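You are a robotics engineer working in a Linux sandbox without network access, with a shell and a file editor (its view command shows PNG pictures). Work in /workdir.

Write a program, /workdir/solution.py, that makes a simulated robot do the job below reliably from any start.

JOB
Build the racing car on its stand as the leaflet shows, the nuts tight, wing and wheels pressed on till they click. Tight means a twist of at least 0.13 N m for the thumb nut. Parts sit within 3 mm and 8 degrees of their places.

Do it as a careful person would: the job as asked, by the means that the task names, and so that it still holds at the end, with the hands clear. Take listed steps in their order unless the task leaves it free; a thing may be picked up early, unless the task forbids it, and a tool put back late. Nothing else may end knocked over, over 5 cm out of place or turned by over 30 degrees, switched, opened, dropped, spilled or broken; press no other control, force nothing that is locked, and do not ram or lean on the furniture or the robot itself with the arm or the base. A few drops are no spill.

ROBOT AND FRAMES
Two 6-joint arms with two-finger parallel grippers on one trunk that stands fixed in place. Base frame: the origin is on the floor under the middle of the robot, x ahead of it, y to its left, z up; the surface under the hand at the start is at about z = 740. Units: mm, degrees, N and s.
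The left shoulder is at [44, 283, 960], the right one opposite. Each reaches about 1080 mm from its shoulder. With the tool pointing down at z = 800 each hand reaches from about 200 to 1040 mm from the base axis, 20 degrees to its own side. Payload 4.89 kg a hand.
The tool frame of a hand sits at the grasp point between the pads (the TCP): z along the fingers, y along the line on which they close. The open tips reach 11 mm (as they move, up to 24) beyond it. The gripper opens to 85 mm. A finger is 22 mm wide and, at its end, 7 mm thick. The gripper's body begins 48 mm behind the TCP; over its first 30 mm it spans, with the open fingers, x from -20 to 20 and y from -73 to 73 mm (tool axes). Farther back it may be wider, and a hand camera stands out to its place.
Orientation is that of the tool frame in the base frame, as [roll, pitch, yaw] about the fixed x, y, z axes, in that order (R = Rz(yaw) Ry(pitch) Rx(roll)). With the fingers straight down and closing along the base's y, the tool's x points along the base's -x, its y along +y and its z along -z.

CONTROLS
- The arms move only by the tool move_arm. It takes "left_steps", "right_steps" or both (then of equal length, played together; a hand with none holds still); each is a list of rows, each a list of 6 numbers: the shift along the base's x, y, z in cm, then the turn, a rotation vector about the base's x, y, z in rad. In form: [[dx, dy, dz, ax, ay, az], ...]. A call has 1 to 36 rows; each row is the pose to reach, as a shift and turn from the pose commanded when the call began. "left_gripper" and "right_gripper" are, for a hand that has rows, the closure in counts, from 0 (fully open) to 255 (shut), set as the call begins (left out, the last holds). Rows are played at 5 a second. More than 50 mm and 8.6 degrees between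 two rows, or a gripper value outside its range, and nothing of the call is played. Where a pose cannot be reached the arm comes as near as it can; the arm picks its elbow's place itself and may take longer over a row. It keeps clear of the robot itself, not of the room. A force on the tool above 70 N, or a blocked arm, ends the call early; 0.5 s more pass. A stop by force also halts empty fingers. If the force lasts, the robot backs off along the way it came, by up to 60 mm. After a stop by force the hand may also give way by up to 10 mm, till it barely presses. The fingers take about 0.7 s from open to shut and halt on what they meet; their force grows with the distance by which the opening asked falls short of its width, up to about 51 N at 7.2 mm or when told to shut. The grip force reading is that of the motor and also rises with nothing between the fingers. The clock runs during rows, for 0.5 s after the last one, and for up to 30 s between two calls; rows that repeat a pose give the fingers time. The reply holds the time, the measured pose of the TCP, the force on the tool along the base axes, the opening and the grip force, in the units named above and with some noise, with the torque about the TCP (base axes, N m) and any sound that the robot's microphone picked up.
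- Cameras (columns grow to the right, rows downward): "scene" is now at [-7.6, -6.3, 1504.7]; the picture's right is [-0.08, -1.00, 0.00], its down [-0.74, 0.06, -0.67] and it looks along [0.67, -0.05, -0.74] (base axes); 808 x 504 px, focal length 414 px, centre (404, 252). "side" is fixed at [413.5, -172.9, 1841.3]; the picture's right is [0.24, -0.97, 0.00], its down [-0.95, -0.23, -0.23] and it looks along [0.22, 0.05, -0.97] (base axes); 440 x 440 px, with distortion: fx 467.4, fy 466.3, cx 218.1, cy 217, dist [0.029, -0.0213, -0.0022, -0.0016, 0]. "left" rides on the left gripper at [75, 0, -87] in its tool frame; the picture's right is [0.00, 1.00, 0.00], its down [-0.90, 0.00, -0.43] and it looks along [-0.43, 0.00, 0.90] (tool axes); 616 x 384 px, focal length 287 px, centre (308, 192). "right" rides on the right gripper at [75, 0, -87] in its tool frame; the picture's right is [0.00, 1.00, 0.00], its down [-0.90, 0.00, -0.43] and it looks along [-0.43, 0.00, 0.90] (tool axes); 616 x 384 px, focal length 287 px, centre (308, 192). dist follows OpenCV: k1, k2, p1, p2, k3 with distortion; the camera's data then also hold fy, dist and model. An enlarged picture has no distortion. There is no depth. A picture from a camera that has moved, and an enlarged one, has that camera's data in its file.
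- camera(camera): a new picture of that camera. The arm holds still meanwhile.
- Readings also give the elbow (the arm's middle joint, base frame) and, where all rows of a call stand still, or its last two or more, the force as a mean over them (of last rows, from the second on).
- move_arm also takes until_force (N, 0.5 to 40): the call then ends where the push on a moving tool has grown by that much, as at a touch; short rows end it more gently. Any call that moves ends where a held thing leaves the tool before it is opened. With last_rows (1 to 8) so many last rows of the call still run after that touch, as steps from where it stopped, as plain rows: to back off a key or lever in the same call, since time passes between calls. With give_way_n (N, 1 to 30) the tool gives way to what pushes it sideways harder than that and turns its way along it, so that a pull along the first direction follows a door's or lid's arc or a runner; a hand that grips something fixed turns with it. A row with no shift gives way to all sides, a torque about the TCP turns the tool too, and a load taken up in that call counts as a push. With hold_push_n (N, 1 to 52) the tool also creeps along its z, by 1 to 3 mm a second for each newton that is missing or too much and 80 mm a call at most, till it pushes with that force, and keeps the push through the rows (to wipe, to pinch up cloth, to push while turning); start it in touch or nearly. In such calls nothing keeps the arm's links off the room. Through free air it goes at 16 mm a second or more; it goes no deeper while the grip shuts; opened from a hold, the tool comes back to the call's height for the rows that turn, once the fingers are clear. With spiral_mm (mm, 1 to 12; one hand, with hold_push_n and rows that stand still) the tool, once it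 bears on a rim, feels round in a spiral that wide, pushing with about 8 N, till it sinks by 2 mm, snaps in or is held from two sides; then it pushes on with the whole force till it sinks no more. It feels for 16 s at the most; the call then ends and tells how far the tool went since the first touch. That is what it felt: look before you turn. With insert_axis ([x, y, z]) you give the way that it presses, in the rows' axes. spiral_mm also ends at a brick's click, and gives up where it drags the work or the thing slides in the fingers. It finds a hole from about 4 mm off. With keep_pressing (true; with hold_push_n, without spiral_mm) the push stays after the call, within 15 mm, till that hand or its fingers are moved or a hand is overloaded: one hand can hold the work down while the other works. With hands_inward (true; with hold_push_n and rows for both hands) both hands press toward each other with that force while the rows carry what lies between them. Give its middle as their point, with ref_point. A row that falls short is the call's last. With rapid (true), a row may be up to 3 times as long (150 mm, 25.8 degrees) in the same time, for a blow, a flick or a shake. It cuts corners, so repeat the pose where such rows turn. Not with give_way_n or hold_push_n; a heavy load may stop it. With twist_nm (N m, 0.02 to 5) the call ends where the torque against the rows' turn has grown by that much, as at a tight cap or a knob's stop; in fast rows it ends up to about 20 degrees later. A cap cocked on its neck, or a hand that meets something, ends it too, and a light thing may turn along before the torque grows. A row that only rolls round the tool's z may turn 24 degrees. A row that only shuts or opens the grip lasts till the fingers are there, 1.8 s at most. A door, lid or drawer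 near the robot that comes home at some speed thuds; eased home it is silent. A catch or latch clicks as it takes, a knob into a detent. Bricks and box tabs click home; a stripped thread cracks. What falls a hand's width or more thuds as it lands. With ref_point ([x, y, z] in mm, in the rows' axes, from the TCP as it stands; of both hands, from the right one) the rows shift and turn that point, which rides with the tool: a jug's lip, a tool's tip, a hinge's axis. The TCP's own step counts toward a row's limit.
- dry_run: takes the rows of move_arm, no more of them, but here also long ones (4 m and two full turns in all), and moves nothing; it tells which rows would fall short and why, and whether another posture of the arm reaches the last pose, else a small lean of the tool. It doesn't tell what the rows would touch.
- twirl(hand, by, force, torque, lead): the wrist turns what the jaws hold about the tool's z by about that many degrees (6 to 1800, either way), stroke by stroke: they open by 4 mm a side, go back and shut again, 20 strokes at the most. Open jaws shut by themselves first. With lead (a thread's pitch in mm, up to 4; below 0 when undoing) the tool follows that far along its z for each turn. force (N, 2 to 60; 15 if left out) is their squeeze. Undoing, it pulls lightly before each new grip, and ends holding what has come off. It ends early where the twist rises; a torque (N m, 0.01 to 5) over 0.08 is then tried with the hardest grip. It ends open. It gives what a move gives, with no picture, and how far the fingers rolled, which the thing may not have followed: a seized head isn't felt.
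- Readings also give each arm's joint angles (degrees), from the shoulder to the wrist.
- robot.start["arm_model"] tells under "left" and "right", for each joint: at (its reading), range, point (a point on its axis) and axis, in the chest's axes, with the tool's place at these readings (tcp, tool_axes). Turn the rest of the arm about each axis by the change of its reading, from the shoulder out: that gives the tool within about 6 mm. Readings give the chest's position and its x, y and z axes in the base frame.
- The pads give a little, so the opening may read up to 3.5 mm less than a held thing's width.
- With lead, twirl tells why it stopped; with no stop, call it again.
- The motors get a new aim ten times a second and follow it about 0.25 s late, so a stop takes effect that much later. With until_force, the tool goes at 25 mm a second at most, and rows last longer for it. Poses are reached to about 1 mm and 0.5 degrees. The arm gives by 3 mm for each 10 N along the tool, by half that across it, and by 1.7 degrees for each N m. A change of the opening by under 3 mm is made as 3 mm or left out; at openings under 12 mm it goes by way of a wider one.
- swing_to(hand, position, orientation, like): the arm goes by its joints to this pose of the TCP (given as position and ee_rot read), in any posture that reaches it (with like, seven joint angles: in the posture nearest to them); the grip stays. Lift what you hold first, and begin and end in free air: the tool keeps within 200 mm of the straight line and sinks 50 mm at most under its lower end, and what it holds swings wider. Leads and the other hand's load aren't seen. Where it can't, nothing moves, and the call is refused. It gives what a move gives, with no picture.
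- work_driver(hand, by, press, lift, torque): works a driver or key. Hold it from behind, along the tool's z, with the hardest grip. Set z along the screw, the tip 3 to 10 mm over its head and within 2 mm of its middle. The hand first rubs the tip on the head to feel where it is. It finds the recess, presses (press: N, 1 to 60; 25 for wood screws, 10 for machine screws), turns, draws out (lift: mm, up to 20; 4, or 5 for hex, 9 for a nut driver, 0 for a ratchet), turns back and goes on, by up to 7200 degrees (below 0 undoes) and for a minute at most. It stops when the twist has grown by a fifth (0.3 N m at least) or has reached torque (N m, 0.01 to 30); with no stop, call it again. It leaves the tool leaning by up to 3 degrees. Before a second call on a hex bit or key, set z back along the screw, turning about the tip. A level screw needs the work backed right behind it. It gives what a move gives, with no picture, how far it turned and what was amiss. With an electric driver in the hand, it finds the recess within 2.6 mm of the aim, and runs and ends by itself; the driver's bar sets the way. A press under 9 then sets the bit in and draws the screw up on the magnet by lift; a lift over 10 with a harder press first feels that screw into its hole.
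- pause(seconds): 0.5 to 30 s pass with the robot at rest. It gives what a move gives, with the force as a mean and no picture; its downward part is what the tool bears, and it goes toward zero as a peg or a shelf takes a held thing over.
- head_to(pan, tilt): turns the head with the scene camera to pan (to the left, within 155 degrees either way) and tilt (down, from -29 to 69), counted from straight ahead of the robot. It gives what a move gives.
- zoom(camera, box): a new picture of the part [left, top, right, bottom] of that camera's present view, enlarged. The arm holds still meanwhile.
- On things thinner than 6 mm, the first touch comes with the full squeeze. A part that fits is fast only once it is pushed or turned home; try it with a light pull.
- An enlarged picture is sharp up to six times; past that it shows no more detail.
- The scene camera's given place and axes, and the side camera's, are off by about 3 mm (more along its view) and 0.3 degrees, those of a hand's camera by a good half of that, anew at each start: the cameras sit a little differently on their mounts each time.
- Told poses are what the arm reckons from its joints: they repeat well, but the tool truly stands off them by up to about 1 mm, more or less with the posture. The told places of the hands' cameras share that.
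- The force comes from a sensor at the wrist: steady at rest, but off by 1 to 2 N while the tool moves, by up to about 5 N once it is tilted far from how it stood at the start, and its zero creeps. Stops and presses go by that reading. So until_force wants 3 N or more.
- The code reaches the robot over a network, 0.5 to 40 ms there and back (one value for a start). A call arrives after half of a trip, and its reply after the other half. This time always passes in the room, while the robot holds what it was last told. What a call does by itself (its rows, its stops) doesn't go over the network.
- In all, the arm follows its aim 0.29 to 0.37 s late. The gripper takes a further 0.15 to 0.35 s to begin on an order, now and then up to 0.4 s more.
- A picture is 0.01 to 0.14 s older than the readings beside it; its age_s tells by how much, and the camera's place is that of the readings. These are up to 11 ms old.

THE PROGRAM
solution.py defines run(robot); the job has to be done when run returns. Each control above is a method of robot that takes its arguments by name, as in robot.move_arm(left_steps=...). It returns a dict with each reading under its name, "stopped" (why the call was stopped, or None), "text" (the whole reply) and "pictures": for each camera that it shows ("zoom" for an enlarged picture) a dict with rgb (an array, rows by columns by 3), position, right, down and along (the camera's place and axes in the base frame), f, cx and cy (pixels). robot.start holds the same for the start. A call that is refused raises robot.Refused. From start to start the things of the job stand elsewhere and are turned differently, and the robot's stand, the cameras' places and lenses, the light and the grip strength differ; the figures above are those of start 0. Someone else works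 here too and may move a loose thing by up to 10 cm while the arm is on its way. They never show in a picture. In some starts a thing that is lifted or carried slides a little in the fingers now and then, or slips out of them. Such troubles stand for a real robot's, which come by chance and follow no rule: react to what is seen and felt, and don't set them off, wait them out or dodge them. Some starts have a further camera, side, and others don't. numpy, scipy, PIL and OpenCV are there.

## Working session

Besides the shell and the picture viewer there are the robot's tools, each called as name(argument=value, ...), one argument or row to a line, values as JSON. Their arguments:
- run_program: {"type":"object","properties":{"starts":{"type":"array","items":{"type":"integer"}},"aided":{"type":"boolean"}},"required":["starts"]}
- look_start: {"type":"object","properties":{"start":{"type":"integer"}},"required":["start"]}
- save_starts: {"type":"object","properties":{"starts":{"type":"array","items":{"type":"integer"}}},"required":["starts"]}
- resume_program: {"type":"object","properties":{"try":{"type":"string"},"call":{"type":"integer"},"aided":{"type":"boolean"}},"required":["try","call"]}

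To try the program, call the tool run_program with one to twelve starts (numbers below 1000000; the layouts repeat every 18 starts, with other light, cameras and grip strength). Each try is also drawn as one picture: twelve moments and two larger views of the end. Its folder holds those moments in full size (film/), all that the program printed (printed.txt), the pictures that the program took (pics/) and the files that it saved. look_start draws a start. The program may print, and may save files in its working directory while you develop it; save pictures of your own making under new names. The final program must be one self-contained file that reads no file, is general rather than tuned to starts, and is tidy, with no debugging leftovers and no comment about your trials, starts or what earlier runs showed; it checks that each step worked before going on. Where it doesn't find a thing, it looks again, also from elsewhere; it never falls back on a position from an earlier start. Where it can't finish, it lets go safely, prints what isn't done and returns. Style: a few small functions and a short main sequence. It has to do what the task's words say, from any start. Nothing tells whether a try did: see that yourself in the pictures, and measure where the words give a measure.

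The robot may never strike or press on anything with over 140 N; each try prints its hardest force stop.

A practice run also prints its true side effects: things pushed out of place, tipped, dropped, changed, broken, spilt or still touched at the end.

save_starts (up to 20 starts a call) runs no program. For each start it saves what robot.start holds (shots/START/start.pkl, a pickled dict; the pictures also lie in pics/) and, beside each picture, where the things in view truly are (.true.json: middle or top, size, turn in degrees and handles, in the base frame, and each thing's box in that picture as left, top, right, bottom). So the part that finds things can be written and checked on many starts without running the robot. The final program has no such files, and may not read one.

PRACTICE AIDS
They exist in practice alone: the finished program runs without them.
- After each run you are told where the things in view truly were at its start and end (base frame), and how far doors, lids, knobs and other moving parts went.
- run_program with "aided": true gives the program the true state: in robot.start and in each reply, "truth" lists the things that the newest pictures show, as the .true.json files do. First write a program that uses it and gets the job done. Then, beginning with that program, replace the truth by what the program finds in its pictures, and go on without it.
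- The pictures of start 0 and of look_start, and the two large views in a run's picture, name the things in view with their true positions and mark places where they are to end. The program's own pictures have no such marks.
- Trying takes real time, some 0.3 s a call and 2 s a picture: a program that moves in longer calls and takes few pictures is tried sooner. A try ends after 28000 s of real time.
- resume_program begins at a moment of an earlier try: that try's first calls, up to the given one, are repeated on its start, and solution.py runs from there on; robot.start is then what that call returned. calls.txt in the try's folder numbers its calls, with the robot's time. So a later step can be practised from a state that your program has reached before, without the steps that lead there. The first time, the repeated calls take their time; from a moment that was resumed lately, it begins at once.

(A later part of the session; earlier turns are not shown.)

```bash
cd /workdir; cat src/a_*.py src/b_*.py
```

```text
"""Builds the racing car on its stand, step by step as its leaflet shows.

Poses are 4x4 matrices; units are mm, degrees and N. Every thing is modelled as a few convex solids. The same
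models serve to find things by colour, to measure their poses by their edges, and to keep the hands clear of them.
"""
from contextlib import suppress
from dataclasses import dataclass
from functools import cache, cached_property
from itertools import chain, islice, product

import cv2
import numpy as np
from scipy.spatial.transform import Rotation


# ---------------------------------------------------------------- poses and solids

def shift(x=0.0, y=0.0, z=0.0):
    pose = np.eye(4)
    pose[:3, 3] = x, y, z
    return pose


def turn(axes, angles):
    pose = np.eye(4)
    pose[:3, :3] = Rotation.from_euler(axes, angles, degrees=True).as_matrix()
    return pose


def nudge(step):
    """The pose of a shift and a rotation vector (rad)."""
    pose = shift(*step[:3])
    pose[:3, :3] = Rotation.from_rotvec(step[3:]).as_matrix()
    return pose


def inverse(pose):
    return np.linalg.inv(pose)


def apply(pose, points):
    return np.asarray(points, float) @ pose[:3, :3].T + pose[:3, 3]


def heading(pose):
    return np.degrees(np.arctan2(pose[1, 0], pose[0, 0]))


def gap(a, b):
    """The shift and the rotation vector that lead from pose a to pose b."""
    return b[:3, 3] - a[:3, 3], Rotation.from_matrix(b[:3, :3] @ a[:3, :3].T).as_rotvec()


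def apart(a, b):
    """The distance and the angle between two poses."""
    move, spin = gap(a, b)
    return np.linalg.norm(move), np.degrees(np.linalg.norm(spin))


def unit(vectors):
    return vectors / np.maximum(np.linalg.norm(vectors, axis=-1, keepdims=True), 1e-9)


class Solid:
    """A convex outline swept along an axis. With low == high it is a mark on a face that looks along `facing`."""

    def __init__(self, outline, low, high, axis="z", colour=None, edges=True, facing=1):
        outline = np.array(outline, float)
        self.outline = outline[cv2.convexHull(outline.astype(np.float32), returnPoints=False).ravel()]
        self.low, self.high = sorted((low, high))
        self.roll, self.colour, self.edges, self.facing = ("xyz".index(axis) + 1) % 3, colour, edges, facing
        sides = np.roll(self.outline, -1, 0) - self.outline
        self.lengths = np.linalg.norm(sides, axis=1)
        self.along = self.place(unit(sides), 0)
        self.outward = self.place(unit(sides[:, ::-1] * [1, -1]), 0)
        self.up = self.place(np.zeros((1, 2)), 1)[0]
        self.corners = np.vstack([self.place(self.outline, self.low), self.place(self.outline, self.high)])
        self.least, self.most = self.corners.min(0), self.corners.max(0)

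    def place(self, flat, height):
        return np.roll(np.c_[flat, np.broadcast_to(height, len(flat))], self.roll, axis=1)

    def beyond(self, other, eye):
        """Whether it lies on a side of another solid that is turned away from the eye."""
        return ((self.least > other.most - 0.01) & (eye < self.least)
                | (self.most < other.least + 0.01) & (eye > self.most)).any()

    def planes(self):
        normals = np.vstack([self.outward, self.up, -self.up])
        return np.c_[normals, (normals @ self.corners.T).max(1)]

    def edge_samples(self, spacing):
        """Rows of a point, the edge's direction, the normals of both faces, and whether the edge is sharp."""
        rows, flat = [], self.low == self.high
        ends = np.cumsum(self.lengths)
        count = max(int(ends[-1] / spacing), 12)
        for run in (np.arange(count) + 0.5) * ends[-1] / count:
            i = np.searchsorted(ends, run)
            foot = self.corners[i] + self.along[i] * (run - ends[i] + self.lengths[i])
            if flat:
                rows.append([*foot, *self.along[i], *self.up * self.facing, *self.up * self.facing, 1])
            else:
                rows.append([*foot, *self.along[i], *self.outward[i], *-self.up, 1])
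                rows.append([*foot + self.up * (self.high - self.low), *self.along[i], *self.outward[i], *self.up, 1])
        for i, rise in product(range(len(ends)), np.arange(spacing / 2, self.high - self.low, spacing)):
            a, b = self.outward[i - 1], self.outward[i]
            rows.append([*self.corners[i] + self.up * rise, *self.up, *a, *b, a @ b < 0.75])
        return rows


def rounded(u0, u1, v0, v1, radius, steps=4):
    arc = np.linspace(0, np.pi / 2, steps + 1)
    middles = ((u1 - radius, v1 - radius), (u0 + radius, v1 - radius), (u0 + radius, v0 + radius),
               (u1 - radius, v0 + radius))
    points = [(u + radius * np.cos(a + k * np.pi / 2), v + radius * np.sin(a + k * np.pi / 2))
              for k, (u, v) in enumerate(middles) for a in arc]
    return np.unique(np.round(points, 3), axis=0)


def box(x0, x1, y0, y1, z0, z1, colour=None, radius=0.0, **options):
    return Solid(rounded(*sorted((x0, x1)), *sorted((y0, y1)), radius), z0, z1, "z", colour, **options)


def rod(axis, u, v, radius, low, high, colour=None, **options):
    """A cylinder; u and v are the two coordinates that follow its axis in the order x, y, z."""
    outline = rounded(u - radius, u + radius, v - radius, v + radius, radius, 4 if radius < 6 else 7)
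    return Solid(outline, low, high, axis, colour, **options)


class Model:
    """The shape of a thing in its own frame; its main body comes first."""

    def __init__(self, *solids, spacing=1.5):
        self.solids, self.spacing = solids, spacing
        self.bodies = [s for s in solids if s.high > s.low]
        planes = [s.planes() for s in self.bodies]
        self.planes = np.vstack(planes).astype(np.float32)
        self.first = np.cumsum([0] + [len(p) for p in planes[:-1]])
        self.corners = np.vstack([s.corners for s in self.bodies])
        self.low, self.high = self.corners.min(0), self.corners.max(0)
        self.middle, self.reach = (self.low + self.high) / 2, np.linalg.norm(self.high - self.low) / 2

    @cached_property
    def edges(self):
        return np.array([row for s in self.solids if s.edges for row in s.edge_samples(self.spacing)])

    @cached_property
    def points(self):
        return np.vstack([self.corners[::2], [row[:3] for s in self.bodies for row in s.edge_samples(7)]])

    def distance(self, points):
        """How far points lie outside the model at least; below zero inside."""
        heights = points.astype(np.float32) @ self.planes[:, :3].T - self.planes[:, 3]
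        return np.maximum.reduceat(heights, self.first, axis=1).min(1)

    def hides(self, eye, points):
        """Which points lie behind the model as seen from the eye."""
        rays = (points - eye).astype(np.float32)
        slope = rays @ self.planes[:, :3].T + np.float32(1e-6)
        cross = (self.planes[:, 3] - 0.05 - self.planes[:, :3] @ eye).astype(np.float32) / slope
        enter = np.maximum.reduceat(np.where(slope < 0, cross, 0), self.first, axis=1)
        leave = np.minimum.reduceat(np.where(slope > 0, cross, 1), self.first, axis=1)
        return ((np.minimum(leave, 1) - enter) * np.linalg.norm(rays, axis=1)[:, None] > 0.3).any(1)


def collide(one, pose_one, other, pose_other, margin):
    """Whether two models come nearer to each other than the margin."""
    if np.linalg.norm(apply(pose_one, one.middle) - apply(pose_other, other.middle)) > one.reach + other.reach + margin:
        return False
    relative = inverse(pose_other) @ pose_one
    for source, target, pose in ((one, other, relative), (other, one, inverse(relative))):
        points = apply(pose, source.points)
        points = points[((points > target.low - margin) & (points < target.high + margin)).all(1)]
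        if len(points) and target.distance(points).min() < margin:
            return True
    return False


# ---------------------------------------------------------------- the kit

BOTH = (-1, 1)


def pocket(x, y, half_x, half_y, top):
    """A walled recess on the deck for a part of this half length and half width."""
    a, b = half_x + 0.45, half_y + 0.45
    rims = [box(x - a - w, x + a + w, y - b - w, y + b + w, z, z) for w, z in
            ((3.1, top), (3.1, 43), (0, 43), (0, top - 1.15))]
    ends = [box(x + s * (a + 0.1), x + s * (a + 3), y - b - 3, y + b + 3, 43, top - 1.15, edges=False) for s in BOTH]
    sides = [box(x - a, x + a, y + s * (b + 0.1), y + s * (b + 3), 43, top - 1.15, edges=False) for s in BOTH]
    return rims + ends + sides


def axle_unit(s):
    """Gearbox, tower, hubs, shock absorbers and axles at the front (-1) or the rear (1)."""
    solids = [box(s * 88.3, s * 111.4, -17.6, 17.6, 43, 67.4, "dark", 2),
              box(s * 91.1, s * 108.8, -49.8, 49.8, 43, 47.1, "dark", 1),
              box(s * 111.8, s * 114.3, -30.8, 30.8, 63.5, 87.4, "dark"),
              box(s * 97, s * 103, -47, 47, 53, 65, edges=False)]
    for t in BOTH:
        solids += [box(s * 93, s * 106.9, t * 46.5, t * 55.4, 44.1, 66.6, "dark", 2),
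                   box(s * 108, s * 111, t * 31, t * 52, 62, 67.4, edges=False),
                   rod("y", 55.9, s * 100, 3, t * 55.4, t * 70.5), rod("z", s * 100.1, t * 11, 1.65, 67.7, 67.7)]
    return solids


# The chassis's frame lies on the table under the middle of the stand, with x towards the car's rear.
STUDS = ((-73, 24), (45, 24))
CHASSIS = Model(
    box(-87.8, 87.8, -45.6, 45.6, 40, 43, "dark", 3), box(-136.7, -87.8, -22.8, 22.8, 40, 43, "dark", 2),
    box(87.8, 114, -22.8, 22.8, 40, 43, edges=False), box(114.2, 129.8, -29, 29, 86.5, 89.8, "dark", 1),
    *pocket(-14, 24, 48, 17, 49.8), *pocket(-56, -25, 17, 8, 49.8), *pocket(-12, -25, 15, 11, 49.8),
    *pocket(28, -25, 15, 13, 49.8), *pocket(70, 0, 13, 22, 55.8), *axle_unit(-1), *axle_unit(1),
    rod("z", 69, -37, 6.45, 43, 58.6), *[rod("z", x, y, 4.1, 43, 64.9) for x, y in STUDS],
    *[rod("z", x, y, 1.95, 64.9, 76) for x, y in STUDS], *[rod("z", 124, s * 22, 2.75, 89.8, 100) for s in BOTH],
    *[rod("z", -128, s * 15, 2.75, 43, 66) for s in BOTH], spacing=2.5)
STAND = Model(box(-60.4, 60.4, -48, 48, 0, 8), box(-47, 47, -36, 36, 8, 40), box(-35, 35, -54.5, 54.5, 28, 42.5))
LEAFLET = Model(Solid([(0, 180), (265, 325), (265, 327), (0, 374)], -210, 210, "y", "white"), spacing=8)
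RACK = Model(box(-38, 38, -24, 42, -36, -22))
BLOCK = Model(rod("z", 0, 0, 27, -8, 2), rod("z", 0, 0, 9, 2, 14))

# A part's frame has the chassis's axes once the part is in place.
CONTROLLER = Model(box(-14.95, 14.95, -12.9, 12.9, 0, 14, "dark", 1.5),
                   *[box(-13.65, 13.65, k * 3.84 - 0.9, k * 3.84 + 0.9, 14, 22.75, "red") for k in range(-3, 4)])
RECEIVER = Model(box(-14.85, 14.85, -10.85, 10.85, 0, 18.45, "yellow", 1.5),
                 box(8.5, 13.6, -8.55, 8.55, 18.75, 18.75, "dark"), box(-12, 5.1, -8.55, 8.55, 18.5, 18.5, "white"))
SERVO = Model(box(-16.95, 16.95, -7.9, 7.9, 0, 27.5, "purple", 1.5), rod("z", -8, 0, 5.3, 27.5, 31, "dark"),
              box(-22.9, -2.9, -3.1, 3.1, 31, 33.3, "white", 2.8))
MOTOR = Model(rod("y", 13, 0, 13.05, -13.8, 13.8, "green"), rod("y", 13, 0, 4.2, -22, 22),
              *[rod("y", 13, 0, 12.9, s * 13.8, s * 20.65, "metal") for s in BOTH])
BATTERY = Model(box(-47.8, 47.8, -16.85, 16.85, 0, 21.9, "white", 2),
                *[box(s * 7.4, s * 36.6, -16.85, 16.85, 21.9, 21.9, "blue") for s in BOTH],
                *[Solid(rounded(1.5, 21.9, s * 22 - 14.6, s * 22 + 14.6, 0), t * 16.85, t * 16.85, "y", "blue", facing=t)
                  for s in BOTH for t in BOTH])
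STRAP = Model(box(-66, 66, -8, 8, 0, 3.2, "orange", 3), box(-21.8, 21.8, -5.8, 5.8, 3.2, 14.5, "orange", 1.5),
              *[rod("z", s * 59, 0, 2.55, 3.2, 3.2) for s in BOTH])
NUT = Model(rod("z", 0, 0, 9.3, 2.9, 12.9, "yellow"), *[rod("z", 0, 0, 9.3, z, z, "brass", edges=False) for z in (2.9, 12.9)],
            rod("z", 0, 0, 6, 0, 2.9, "brass"), rod("z", 0, 0, 2.2, 12.95, 12.95),
            rod("z", 0, 0, 2.2, -0.05, -0.05, facing=-1), spacing=1.0)
AERIAL = Model(rod("z", 0, 0, 3, 0, 16), rod("z", 0, 0, 4.9, 16, 34, "dark"),
               rod("z", 0, 0, 1.9, 34, 112, "pink"), rod("z", 0, 0, 2.5, 112, 120, "dark"))
WING = Model(box(-17, 15, -52, 52, 0, 4, "white"), box(-14.8, 14.7, -4.85, 4.85, 4, 16, "white", 1),
             Solid([(0, 15), (4, 15), (12, 27.6), (9, 27.6)], -52, 52, "y", "white"),
             *[Solid([(0, -17), (7.2, -17), (20.1, 6.1), (20.1, 29), (0, 29)], s * 52, s * 55, "y", "red")
               for s in BOTH], *[rod("z", 0, s * 22, 3.1, 4, 4) for s in BOTH])
BUMPER = Model(box(-10, 10, -46, 46, 0, 16.35, "grey", 9), *[rod("z", 0, s * 15, 3.2, 16.4, 16.4) for s in BOTH])
WHEEL = Model(rod("y", 0, 0, 27.7, -10.3, 10.3, "dark"), rod("y", 0, 0, 25.9, -11.9, 11.9, "dark"),
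              rod("y", 0, 0, 18.9, -11.95, -11.95, "yellow", facing=-1), rod("y", 0, 0, 18.9, 11.95, 11.95, "dark"))


# ---------------------------------------------------------------- the gripper

WIDEST = 85.2
CAMERA = shift(75, 0, -87) @ turn("zy", (90, -25.5))
# The camera's case, the plug and the wrist, with room to spare.
BULK = Model(box(40, 102, -24, 24, -125, -76), box(-58, -30, -21, 21, -127, -77), rod("z", 0, 0, 44, -305, -96))


def tip(opening):
    """How far the finger tips reach beyond the tool's origin."""
    return np.sqrt(57.5 ** 2 - (opening / 2 - 5.5) ** 2) - 33


@cache
def gripper(opening):
    inner, end, shut = opening / 2, tip(opening), 1 - opening / WIDEST
    knuckle = (70 - 8 * shut ** 2, -92 + 25 * shut)
    solids = [Solid([(-20, -48), (20, -48), (43, -80), (43, -100), (-43, -100), (-43, -80)], -20, 20, "x"),
              rod("z", 0, 0, 38, -205, -98), box(-54, -30, -17, 17, -123, -81), box(30, 70, -6, 6, -127, -100)]
    for s in BOTH:
        links = [(inner, end - 38), (inner + 13, end - 37), (inner + 31, end - 44), (knuckle[0] + 1, knuckle[1] + 4),
                 (knuckle[0] - 5, knuckle[1] - 5), (14, -86), (8, -80)]
        solids += [box(-11, 11, s * inner, s * (inner + 7.5), end - 37.5, end),
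                   box(-7.5, 7.5, s * (inner + 7), s * (inner + 13.5), end - 40, end - 6),
                   Solid([(s * y, z) for y, z in links], -17, 17, "x")]
    return Model(*solids)


def pads(opening):
    """The edges of both finger tips that the hand's camera sees."""
    inner, end = opening / 2, tip(opening)
    face = [(end - 37.5, -11), (end - 37.5, 11), *rounded(end - 20, end, -11, 11, 3.6)]
    return Model(*[Solid(face, s * inner, s * (inner + 1.45), "y") for s in BOTH],
                 *[Solid(rounded(*sorted((s * (inner + 1.45), s * (inner + 6.65))), end - 37.45, end - 3.6, 0), 11, 11, "x")
                   for s in BOTH], spacing=0.7)
```

```bash
cd /workdir; cat src/c_*.py src/d_*.py
```

```text
# ---------------------------------------------------------------- seeing

WOOD = np.array([190, 160, 115])
# Ranges of hue, saturation and brightness, once the table top has been given the colour WOOD.
# Further ranges are what a colour looks like in glare or in deep shade.
COLOURS = {"wood": [(26, 50, 0.22, 0.56, 0.25, 9)],
           "yellow": [(31, 64, 0.6, 1, 0.14, 9), (46, 75, 0.3, 1, 0.72, 9), (38, 70, 0.2, 1, 0.96, 9)],
           "brass": [(31, 64, 0.6, 1, 0.14, 9), (42, 75, 0.2, 1, 0.72, 9), (0, 360, 0, 0.25, 0.76, 9)],
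           "orange": [(12, 32, 0.56, 1, 0.2, 9), (8, 25, 0.33, 1, 0.55, 9), (8, 31, 0.33, 1, 0.7, 9)],
           "red": [(-16, 14, 0.42, 1, 0.12, 9)], "pink": [(-45, 3, 0.25, 1, 0.3, 9)],
           "purple": [(250, 318, 0.22, 1, 0.12, 9)], "green": [(90, 155, 0.25, 1, 0.12, 9)],
           "blue": [(200, 238, 0.3, 1, 0.12, 9), (200, 245, 0.15, 1, 0.8, 9)],
           "white": [(0, 360, 0, 0.22, 0.45, 9)], "grey": [(0, 360, 0, 0.26, 0.1, 0.75)],
           "metal": [(0, 360, 0, 0.45, 0, 9)],
           "dark": [(0, 360, 0, 0.3, 0, 0.45), (0, 360, 0, 0.42, 0, 0.25), (0, 360, 0, 1, 0, 0.14)]}


def coloured(rgb, colour):
    hue, saturation, value = cv2.split(cv2.cvtColor(np.maximum(rgb, 0) / np.float32(255), cv2.COLOR_RGB2HSV))
    return np.any([((hue - h0) % 360 <= h1 - h0) & (s0 <= saturation) & (saturation <= s1) & (v0 <= value)
                   & (value <= v1) for h0, h1, s0, s1, v0, v1 in COLOURS[colour]], axis=0)


class View:
    """A picture and the pose of its camera. `blockers` are the models and poses of known things that may hide others."""

    def __init__(self, rgb, focal, centre, pose, blockers=()):
        self.rgb, self.focal, self.centre, self.pose = rgb, focal, np.array(centre, float), pose
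        self.blockers, self.size = list(blockers), np.array(rgb.shape[1::-1])

    def behind(self, blockers):
        return View(self.rgb, self.focal, self.centre, self.pose, blockers)

    def local(self, pose, points):
        return apply(inverse(self.pose) @ pose, points)

    def pixels(self, local):
        return local[..., :2] / np.maximum(local[..., 2:], 1) * self.focal + self.centre

    def cut(self, point, radius, grain):
        """A small view of all within the radius of a point, with pixels of `grain` mm there."""
        local = self.local(np.eye(4), point)
        scale = local[2] / self.focal / grain
        half = int(radius * np.linalg.norm(local) / local[2] / grain)
        corner = half - self.pixels(local) * scale
        rgb = cv2.GaussianBlur(self.rgb, (0, 0), 0.4 / scale) if scale < 0.7 else self.rgb
        rgb = cv2.warpAffine(rgb, np.c_[np.eye(2) * scale, corner], (2 * half + 1,) * 2, borderValue=(-1, -1, -1))
        return View(rgb, self.focal * scale, self.centre * scale + corner, self.pose, self.blockers)

    def paint(self, model, pose, canvas, ink):
        """Draws the solids of a model, each with the value that `ink` gives for it, if any."""
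        relative, eye = inverse(self.pose) @ pose, apply(inverse(pose), self.pose[:3, 3])
        for solid in sorted(model.solids, key=lambda solid: not solid.beyond(model.solids[0], eye)):
            corners, value = apply(relative, solid.corners), ink(solid)
            front, back = corners[corners[:, 2] > 10], corners[corners[:, 2] <= 10]
            if not value or not len(front):
                continue
            cuts = front[:, None] + (back - front[:, None]) * (front[:, None, 2:] - 10) / (front[:, None] - back)[..., 2:]
            outline = self.pixels(np.vstack([front, cuts.reshape(-1, 3)]))
            cv2.fillConvexPoly(canvas, cv2.convexHull(np.round(outline * 8).astype(np.int32)), value, shift=3)
        return canvas

    def hidden(self, level):
        """Where the picture shows nothing, or a known thing that reaches higher than the level."""
        canvas = np.uint8(self.rgb[..., 0] < 0)
        for model, pose in self.blockers:
            self.paint(model, pose, canvas, lambda solid: int(apply(pose, solid.corners)[:, 2].max() > level))
        return cv2.dilate(canvas, np.ones((3, 3))) > 0

    def from_above(self, mask, points):
        """The values of a mask where these points of the room appear."""
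        spots = self.pixels(self.local(np.eye(4), points)).astype(np.float32)
        shown = np.float32(mask & ~self.hidden(points[0, 0, 2]))
        return cv2.remap(shown, spots[..., 0], spots[..., 1], cv2.INTER_LINEAR)

    def visible(self, model, pose, most=700):
        """The edge samples of a model that should show in this picture."""
        edges, eye = model.edges, apply(inverse(pose), self.pose[:3, 3])
        first, second = ((edges[:, k:k + 3] * (eye - edges[:, :3])).sum(1) > 0 for k in (6, 9))
        local = self.local(pose, edges[:, :3])
        inside = (np.abs(self.pixels(local) - self.size / 2) < self.size / 2 - 6).all(1) & (local[:, 2] > 30)
        edges = edges[inside & np.where(edges[:, 12] > 0, first | second, first != second)]
        edges = edges[np.unique(np.linspace(0, len(edges) - 1, min(most, len(edges))).astype(int))]
        for other, where in [(model, pose), *(b for b in self.blockers if b[0] is not model)]:
            to_other = inverse(where)
            edges = edges[~other.hides(apply(to_other, self.pose[:3, 3]), apply(to_other @ pose, edges[:, :3]))]
        return edges


class Camera:
    """Takes the pictures of one camera, tinted so that the table top has the colour WOOD."""

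    def __init__(self, robot, name):
        self.robot, self.name, self.first, self.gains = robot, name, robot.start["pictures"][name], None

    def view(self, picture, pose):
        rgb = picture["rgb"].astype(np.float32)
        sample = rgb[::4, ::4]
        if self.gains is None:
            warm = sample[(sample[..., 0] > 90) & (sample[..., 0] > 1.25 * sample[..., 2])]
            self.gains = np.float32(WOOD / np.median(warm, axis=0) if len(warm) > 400 else (1, 1, 1))
        wood = sample[coloured(sample * self.gains, "wood")] * self.gains
        exposure = WOOD[0] / np.percentile(wood[:, 0], 60) if len(wood) > 400 else 1
        centre = picture["cx"] - 0.5, picture["cy"] - 0.5
        return View(rgb * self.gains * np.float32(exposure), picture["f"], centre, pose)

    def snap(self, pose, points=None):
        """A new view from the camera at this pose; given points, an enlarged one that shows them."""
        if points is None:
            return self.view(self.robot.camera(camera=self.name)["pictures"][self.name], pose)
        whole = View(self.first["rgb"], self.first["f"], (self.first["cx"], self.first["cy"]), pose)
        spots = whole.pixels(whole.local(np.eye(4), points))
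        span = whole.size * np.clip((np.ptp(spots, axis=0) / whole.size).max(), 0.25, 1)
        corner = np.clip((spots.min(0) + spots.max(0) - span) / 2, 0, whole.size - span)
        frame = [int(edge) for edge in (*corner, *corner + span)]
        return self.view(self.robot.zoom(camera=self.name, box=frame)["pictures"]["zoom"], pose)


def around(point, radius):
    """Points on a ball, to frame a picture with."""
    return point + radius * np.vstack([np.eye(3), -np.eye(3), unit(np.array(list(product(BOTH, repeat=3))))])


PROFILE = np.arange(-17, 18)


def edge_evidence(view, edges, pose, reach):
    """Looks across each edge sample for steps in the picture.

    Gives the samples in the camera's frame, the direction across each, the mm per profile step, and per step the
    exact place and the weight of a colour step there.
    """
    local = view.local(pose, edges[:, :3])
    spots, scale = view.pixels(local), view.focal / local[:, 2]
    along = unit(view.pixels(view.local(pose, edges[:, :3] + 0.1 * edges[:, 3:6])) - spots)
    across = along[:, ::-1] * [1, -1]
    stride = max(0.8, reach * np.median(scale) / 14)
    smooth = cv2.GaussianBlur(np.sqrt(view.rgb + 8) * 20, (0, 0), stride)
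    line = spots[:, None] + across[:, None] * PROFILE[:, None] * stride
    lines = [np.float32(line + along[:, None] * k * stride) for k in (-2.5, 0, 2.5)]
    left, middle, right = (cv2.remap(smooth, g[..., 0], g[..., 1], cv2.INTER_LINEAR, borderMode=cv2.BORDER_REPLICATE)
                           for g in lines)
    profile = (left + middle + right) / 3
    slope = np.linalg.norm(profile[:, 2:] - profile[:, :-2], axis=2) / 2
    before, here, after = slope[:, :-2], slope[:, 1:-1], slope[:, 2:]
    peak = (here > before) & (here >= after)
    places = PROFILE[2:-2] + peak * (before - after) / np.minimum(2 * (before - 2 * here + after), -1e-6)
    strength = np.maximum(here - np.linalg.norm(left - right, axis=2)[:, 2:-2] / 5, 0) ** 3
    direction = np.c_[across, -(across * local[:, :2]).sum(1) / local[:, 2]]
    return local, direction, stride / scale, places, peak * strength / (strength + 3.5 ** 3)


def edge_rows(sights, pivot, motion, correction, reach):
    """Stacks the evidence of all sights with how each edge moves as the thing (6) and the camera's mount (6) do."""
    stacks = []
    for view, model, pose, moves in sights:
        view = View(view.rgb, view.focal, view.centre, view.pose @ correction, view.blockers)
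        pose = motion @ pose if moves else pose
        edges = view.visible(model, pose)
        if len(edges) > 5:
            local, direction, *evidence = edge_evidence(view, edges, pose, reach)
            to_pivot = inverse(motion @ pivot) @ view.pose
            point, way = apply(to_pivot, local), direction @ to_pivot[:3, :3].T * moves
            stacks.append((np.c_[way, np.cross(point, way), -direction, -np.cross(local, direction)], *evidence))
    return [np.concatenate(column) for column in zip(*stacks)]


def best_guess(slopes, grain, weights, spread):
    """Of many random steps within the spread, the one that puts most edges on colour steps."""
    steps = np.random.default_rng(0).uniform(-1.6, 1.6, (3000, len(spread))) * spread
    steps *= np.linspace(0, 1, len(steps))[:, None] ** 0.2
    some = np.arange(0, len(grain), len(grain) // 300 + 1)
    near = np.pad(cv2.GaussianBlur(np.float32(weights[some]), (7, 1), 1.4), ((0, 0), (1, 1)), constant_values=0.03)
    index = np.clip(np.round(steps @ slopes[some].T / grain[some]) + near.shape[1] // 2, 0, near.shape[1] - 1)
    scores = near[np.arange(len(some)), index.astype(int)].mean(1)
    return steps[np.argmax(scores * (1 - 0.01 * ((steps / spread) ** 2).sum(1)))]


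def align(sights, pivot, spread, mount_spread=(0,) * 6):
    """Moves a thing until its edges lie on those in the pictures.

    A sight is a view, a model, its pose and whether it moves with the thing. The spreads say how far the thing may be
    off along and about the pivot's axes, and the camera on its mount (mm, degrees). Gives the thing's motion in the
    base frame, the mount's correction, and the share of the edges that were found.
    """
    spread = np.maximum(np.r_[spread, mount_spread], 1e-3) * np.tile(np.repeat([1, np.pi / 180], 3), 2)
    widest = 2 * max(spread[:3].max(), spread[6:9].max(), 1)
    state, share = np.zeros(12), 0.0
    for stage, reach in enumerate((widest, widest / 2, 1.4, 0.9, 0.6)):
        rows = edge_rows(sights, pivot, pivot @ nudge(state[:6]) @ inverse(pivot), nudge(state[6:]), reach)
        if not rows:
            break
        slopes, grain, places, weights = rows
        step = best_guess(slopes, grain, weights, spread) if stage == 0 else np.zeros(12)
        for width in np.geomspace(0.25 * reach, 0.15 * reach, 5):
            width = np.maximum(width, 0.8 * grain)
            miss = places * grain[:, None] - (slopes @ step)[:, None]
            pull = weights * np.exp(-0.5 * (miss / width[:, None]) ** 2)
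            total = pull.sum(1)
            weighted = slopes.T * total / (total + 0.15) / width ** 2 / 8
            step += np.linalg.solve(weighted @ slopes + np.diag(spread ** -2),
                                    weighted @ ((pull * miss).sum(1) / (total + 1e-9)) - (state + step) / spread ** 2)
        state, share = state + step, np.minimum(total, 1).mean()
    return pivot @ nudge(state[:6]) @ inverse(pivot), nudge(state[6:]), share


def measure(views, model, pose, spread, pivot=None):
    """The pose of a thing that is roughly known, and the share of its edges that were found."""
    pivot = shift(*apply(pose, model.middle)) if pivot is None else pivot
    motion, _, share = align([(view, model, pose, True) for view in views], pivot, spread)
    return motion @ pose, share


def likeness(view, model, colour, poses, slack):
    """How well the model's colours match at each pose, shifted level by up to the slack; scores with poses."""
    grain = max(0.8, model.reach / 45)
    middle = apply(poses[0], model.middle)
    patch = view.cut(middle, model.reach + 6 + slack, grain)
    names = list(dict.fromkeys([colour] + [solid.colour for solid in model.solids if solid.colour]))
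    inks = {name: number + 1 for number, name in enumerate(names)}
    hidden = patch.hidden(middle[2])
    masks = np.float32(np.dstack([np.where(hidden, 0.3, coloured(patch.rgb, name)) for name in names]))
    border, found = int(slack / grain), []
    for pose in poses:
        drawn = patch.paint(model, pose, np.zeros(masks.shape[:2], np.uint8), lambda solid: inks.get(solid.colour))
        areas = np.float32(drawn[..., None] == np.arange(1, len(names) + 1))
        roots = np.sqrt(areas.sum((0, 1)) + 10)
        template = areas / roots / (areas.sum((0, 1)) / roots + 1e-6).sum()
        ring = (cv2.dilate(drawn, np.ones((9, 9))) > 0) & (cv2.dilate(drawn, np.ones((3, 3))) == 0)
        template[..., 0] -= 0.7 * ring / max(ring.sum(), 1)
        template = template[border:len(template) - border, border:len(template) - border]
        _, score, _, spot = cv2.minMaxLoc(cv2.matchTemplate(masks, np.float32(template), cv2.TM_CCORR))
        pixel = patch.pixels(patch.local(pose, model.middle)) + spot - border
        ray = patch.pose[:3, :3] @ np.r_[(pixel - patch.centre) / patch.focal, 1]
        start, eye = apply(pose, model.middle), patch.pose[:3, 3]
        found.append((score, shift(*eye + ray * (start[2] - eye[2]) / ray[2] - start) @ pose))
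    return found


def ranked(matches):
    """Scores with what they belong to, the best first."""
    return sorted(matches, key=lambda match: -match[0])


TABLE = 740.0
TABLE_GRID = np.stack(np.meshgrid(np.arange(200.0, 1150, 3), np.arange(-660.0, 660, 3), TABLE), -1)[:, :, 0]


def colour_spots(view, colour, height, size, most):
    """Points at a height over the table where a colour stands out most from its surroundings, at least `size` apart."""
    points = TABLE_GRID + (0, 0, height)
    mask = view.from_above(coloured(view.rgb, colour), points)
    amount = cv2.GaussianBlur(mask, (0, 0), size / 9) - cv2.blur(mask, (size, size))
    spots = []
    while len(spots) < most and amount.max() > 0.06:
        spots.append(points[np.unravel_index(amount.argmax(), amount.shape)])
        amount[np.linalg.norm(points - spots[-1], axis=2) < size] = 0
    return spots


def verdict(views, model, colour, pose, spread=(2, 2, 0, 0, 0, 4)):
    """How well a thing shows at a pose that is about right, by its colours and edges, and its exact pose."""
    pose, share = measure(views, model, pose, spread)
    return np.mean([likeness(view, model, colour, [pose], 0)[0][0] + share for view in views]) / 2, pose


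def recognise(views, model, colour, point, rests, slack):
    """The best match of a thing near a point of the table, as a score and a pose; `rests` are its ways to lie."""
    matches = []
    for rest, period in rests:
        poses = [shift(*point) @ turn("z", yaw) @ rest for yaw in range(0, period, 10)]
        poses = [shift(*point[:2] - apply(pose, model.middle)[:2]) @ pose for pose in poses]
        found = ranked(likeness(views[0], model, colour, poses, slack))
        for _ in range(3):
            matches += found[:1]
            found = [match for match in found if 35 < apart(match[1], found[0][1])[1] < period - 35]
    best, pose = ranked(matches)[0]
    return ranked([(0.0, pose), *(verdict(views, model, colour, pose, (3.5, 3.5, 0, 0, 0, 5))
                                  for score, pose in matches if score > max(0.25, best - 0.12))])[0]


def tumble(views, model, colour, pose, angle, count, slack):
    """Turns a thing at random by about the angle (rad) and finds each turn where the views agree; the best first."""
    middle, eyes, matches = apply(pose, model.middle), np.array([view.pose[:3, 3] for view in views]), []
    poses = [nudge([*middle, *spin]) @ shift(*-middle) @ pose
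             for spin in np.random.default_rng(0).normal(0, angle, (count, 3))]
    for turned, *sightings in zip(poses, *(likeness(view, model, colour, poses, slack) for view in views)):
        rays = unit(np.array([apply(seen, model.middle) for _, seen in sightings]) - eyes)
        across = np.eye(3) - rays[:, None] * rays[..., None]
        point = np.linalg.solve(across.sum(0) + 1e-6 * np.eye(3), (across @ eyes[..., None]).sum(0))[:, 0]
        miss = np.linalg.norm(across[0] @ (point - eyes[0]))
        matches.append((np.mean([score for score, _ in sightings]) - miss / 30, shift(*point - middle) @ turned))
    return ranked(matches)


def recognise_askew(views, model, colour, pose, slack):
    """The best match of a thing that may lie at any height and slant near a pose, from two views or more."""
    matches = []
    for _, rough in tumble(views, model, colour, pose, 2, 700, slack)[:8]:
        closer = tumble(views, model, colour, rough, 0.15, 40, 8)[0][1]
        closer = measure(views, model, closer, (2, 2, 2, 5, 5, 5))[0]
        matches.append(verdict(views, model, colour, closer, (1, 1, 1, 2, 2, 2)))
    return ranked(matches)[0]


# ---------------------------------------------------------------- the arms

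DOWN = turn("y", 180)


class Trouble(Exception):
    """A step did not go as planned."""


class Hopeless(Exception):
    """The job cannot be finished."""


def posture(sign, tool):
    """The centres of the wrist's housings and its roll angle at a pose of the tool, or None out of reach."""
    shoulder, wrist = np.array([60, 420 * sign, 960]), apply(tool, (0, 0, -242))
    way = wrist - shoulder
    if np.hypot(*way[:2]) < 220:
        return None
    swing = np.arctan2(way[1], way[0]) + sign * np.arcsin(134 / np.hypot(*way[:2]))
    across = np.array([-np.sin(swing), np.cos(swing), 0])
    x, y, z = tool[:3, 2]
    link = np.array([-z * across[1], z * across[0], x * across[1] - y * across[0]])
    housing = wrist - 100 * unit(link)
    forearm = housing + 134 * sign * across
    roll = np.degrees(np.arctan2(link @ tool[:3, 1], -link @ tool[:3, 0]))
    if np.linalg.norm(link) < 0.45 or abs(roll) > 171 or not 230 < np.linalg.norm(forearm - shoulder) < 800:
        return None
    return np.array([wrist, housing, forearm]), roll


def straight(sign, start, goal, step):
    """Poses on the line to the goal, with the wrist rolling the way that its range allows; None out of reach."""
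    relative = Rotation.from_matrix(start[:3, :3].T @ goal[:3, :3])
    quat = relative.as_quat(canonical=True)
    twist = 2 * np.arctan2(quat[2], quat[3])
    swing = (relative * Rotation.from_rotvec((0, 0, -twist))).as_rotvec()
    move = goal[:3, 3] - start[:3, 3]
    for roll in (twist, twist - np.copysign(2 * np.pi, twist)):
        count = int(max(np.linalg.norm(move) / step, np.hypot(np.linalg.norm(swing), roll) / 0.14)) + 1
        poses = [shift(*move * k) @ start @ nudge([0, 0, 0, *swing * k]) @ nudge([0, 0, 0, 0, 0, roll * k])
                 for k in np.arange(1, count + 1) / count]
        postures = [posture(sign, pose) for pose in poses]
        before = posture(sign, start)
        if all(postures) and np.abs(np.diff([p[1] for p in [before or postures[0], *postures]])).max() < 90:
            return poses
    return None


def play(robot, paths, opening=None, **options):
    """Moves hands through poses that lie a row apart; returns the last reply."""
    for first in range(0, max(map(len, paths.values())), 36):
        for hand, poses in paths.items():
            steps = [gap(hand.aim, pose) for pose in poses[first:first + 36]]
            options[hand.side + "_steps"] = [np.r_[move / 10, spin].tolist() for move, spin in steps]
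            if opening is not None:
                options[hand.side + "_gripper"] = int(round(255 * np.clip(1 - opening / WIDEST, 0, 1)))
        reply = robot.move_arm(**options)
        for hand, poses in paths.items():
            hand.aim = poses[first:first + 36][-1]
            hand.read(reply)
        if reply["stopped"]:
            break
    return reply


class Hand:
    """One arm with its gripper and camera.

    `aim` is the commanded pose of the tool and `pose` the measured one. While it has a `load`, `hold` is the tool's
    pose in the frame of that thing. From among things, `way_out` is the free pose to draw back to.
    """

    def __init__(self, robot, side):
        self.robot, self.side, self.sign = robot, side, 1 if side == "left" else -1
        self.camera, self.mount = Camera(robot, side), CAMERA
        self.load = self.hold = self.width = self.way_out = self.idle_force = None
        self.clicked = False
        self.read(robot.start)
        self.aim = self.pose

    def read(self, reply):
        self.pose = shift(*reply[self.side + "_position"]) @ turn("xyz", reply[self.side + "_ee_rot"])
        self.opening = reply[self.side + "_opening"]
        self.force = np.array(reply.get(self.side + "_mean force", reply[self.side + "_contact_force"]))
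        self.clicked |= any(sound in str(reply.get("heard")) for sound in ("snap", "click"))
        if reply.get("stopped"):
            self.aim = self.pose

    def holds(self):
        return self.width - min(7, self.width / 2) < self.opening < self.width + 3

    def check_load(self, reply):
        if self.load and ("left the tool" in (reply["stopped"] or "") or not self.holds()):
            raise Trouble(f"the {self.load.kind.name} slipped out of the fingers")

    def follow(self, poses, opening=None):
        """Moves through poses in free air, and corrects the last one if need be."""
        for _ in range(2):
            reply = play(self.robot, {self: poses + poses[-1:]}, opening)
            self.check_load(reply)
            distance, angle = apart(self.pose, poses[-1])
            if reply["stopped"] or distance > 3 and np.linalg.norm(self.force) > 9:
                raise Trouble(f"the {self.side} arm met something")
            if distance < 3 and angle < 2:
                return
            self.aim = self.pose
            poses = self.line(poses[-1], 10)
        raise Trouble(f"the {self.side} arm did not arrive")

    def line(self, goal, step):
        poses = straight(self.sign, self.aim, goal, step)
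        if poses is None:
            raise Trouble(f"the {self.side} arm cannot reach that far")
        return poses

    def move(self, goal, step=20):
        self.follow(self.line(goal, step))

    def feel(self, goal, force, step):
        """Moves gently to the goal; returns whether it touched something on the way."""
        start, way = self.aim, unit(gap(self.aim, goal)[0])
        reply = play(self.robot, {self: self.line(goal, step)}, until_force=force)
        self.check_load(reply)
        if "on the row's line" in (reply["stopped"] or ""):
            self.aim = shift(*way * (way @ gap(start, self.pose)[0])) @ start
        return bool(reply["stopped"])

    def bring(self, goal):
        """Moves the load to a pose near by, and works off what the joints' friction leaves undone."""
        self.move(goal @ self.hold, 5)
        for _ in range(3):
            miss = gap(self.carried().pose, goal)[0]
            if np.linalg.norm(miss) < 0.3:
                return
            self.move(shift(*miss) @ self.aim)

    def grip(self, opening):
        play(self.robot, {self: [self.aim] * 5}, opening)

    def draw_back(self):
        if self.way_out is not None:
            self.move(self.way_out)
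            self.way_out = None

    def look(self, *frames):
        """Lets the arm settle and takes a view for each frame of points, a whole picture for None."""
        self.read(self.robot.pause(seconds=0.5))
        if max(apart(self.aim, self.pose)) > 1.2:
            self.aim = self.pose
        return [self.camera.snap(self.pose @ self.mount, points) for points in frames]

    def calibrate(self):
        """Finds how the camera sits on its mount from where it sees the finger tips."""
        sights = []
        for opening in (12, 40, 85):
            self.grip(opening)
            view, = self.look(apply(self.pose, np.vstack([pads(85).corners, pads(12).corners])))
            sights.append((view, pads(self.opening), self.pose, False))
        self.mount = self.mount @ align(sights, self.pose, (0,) * 6, (2, 2, 3, 0.12, 0.15, 0.15))[1]

    def carried(self):
        return Thing(self.load.kind, self.pose @ inverse(self.hold))

    def shapes(self):
        carried = [(self.load.kind.model, self.carried().pose)] if self.load else []
        return [(gripper(round(self.opening)), self.pose), *carried]
```

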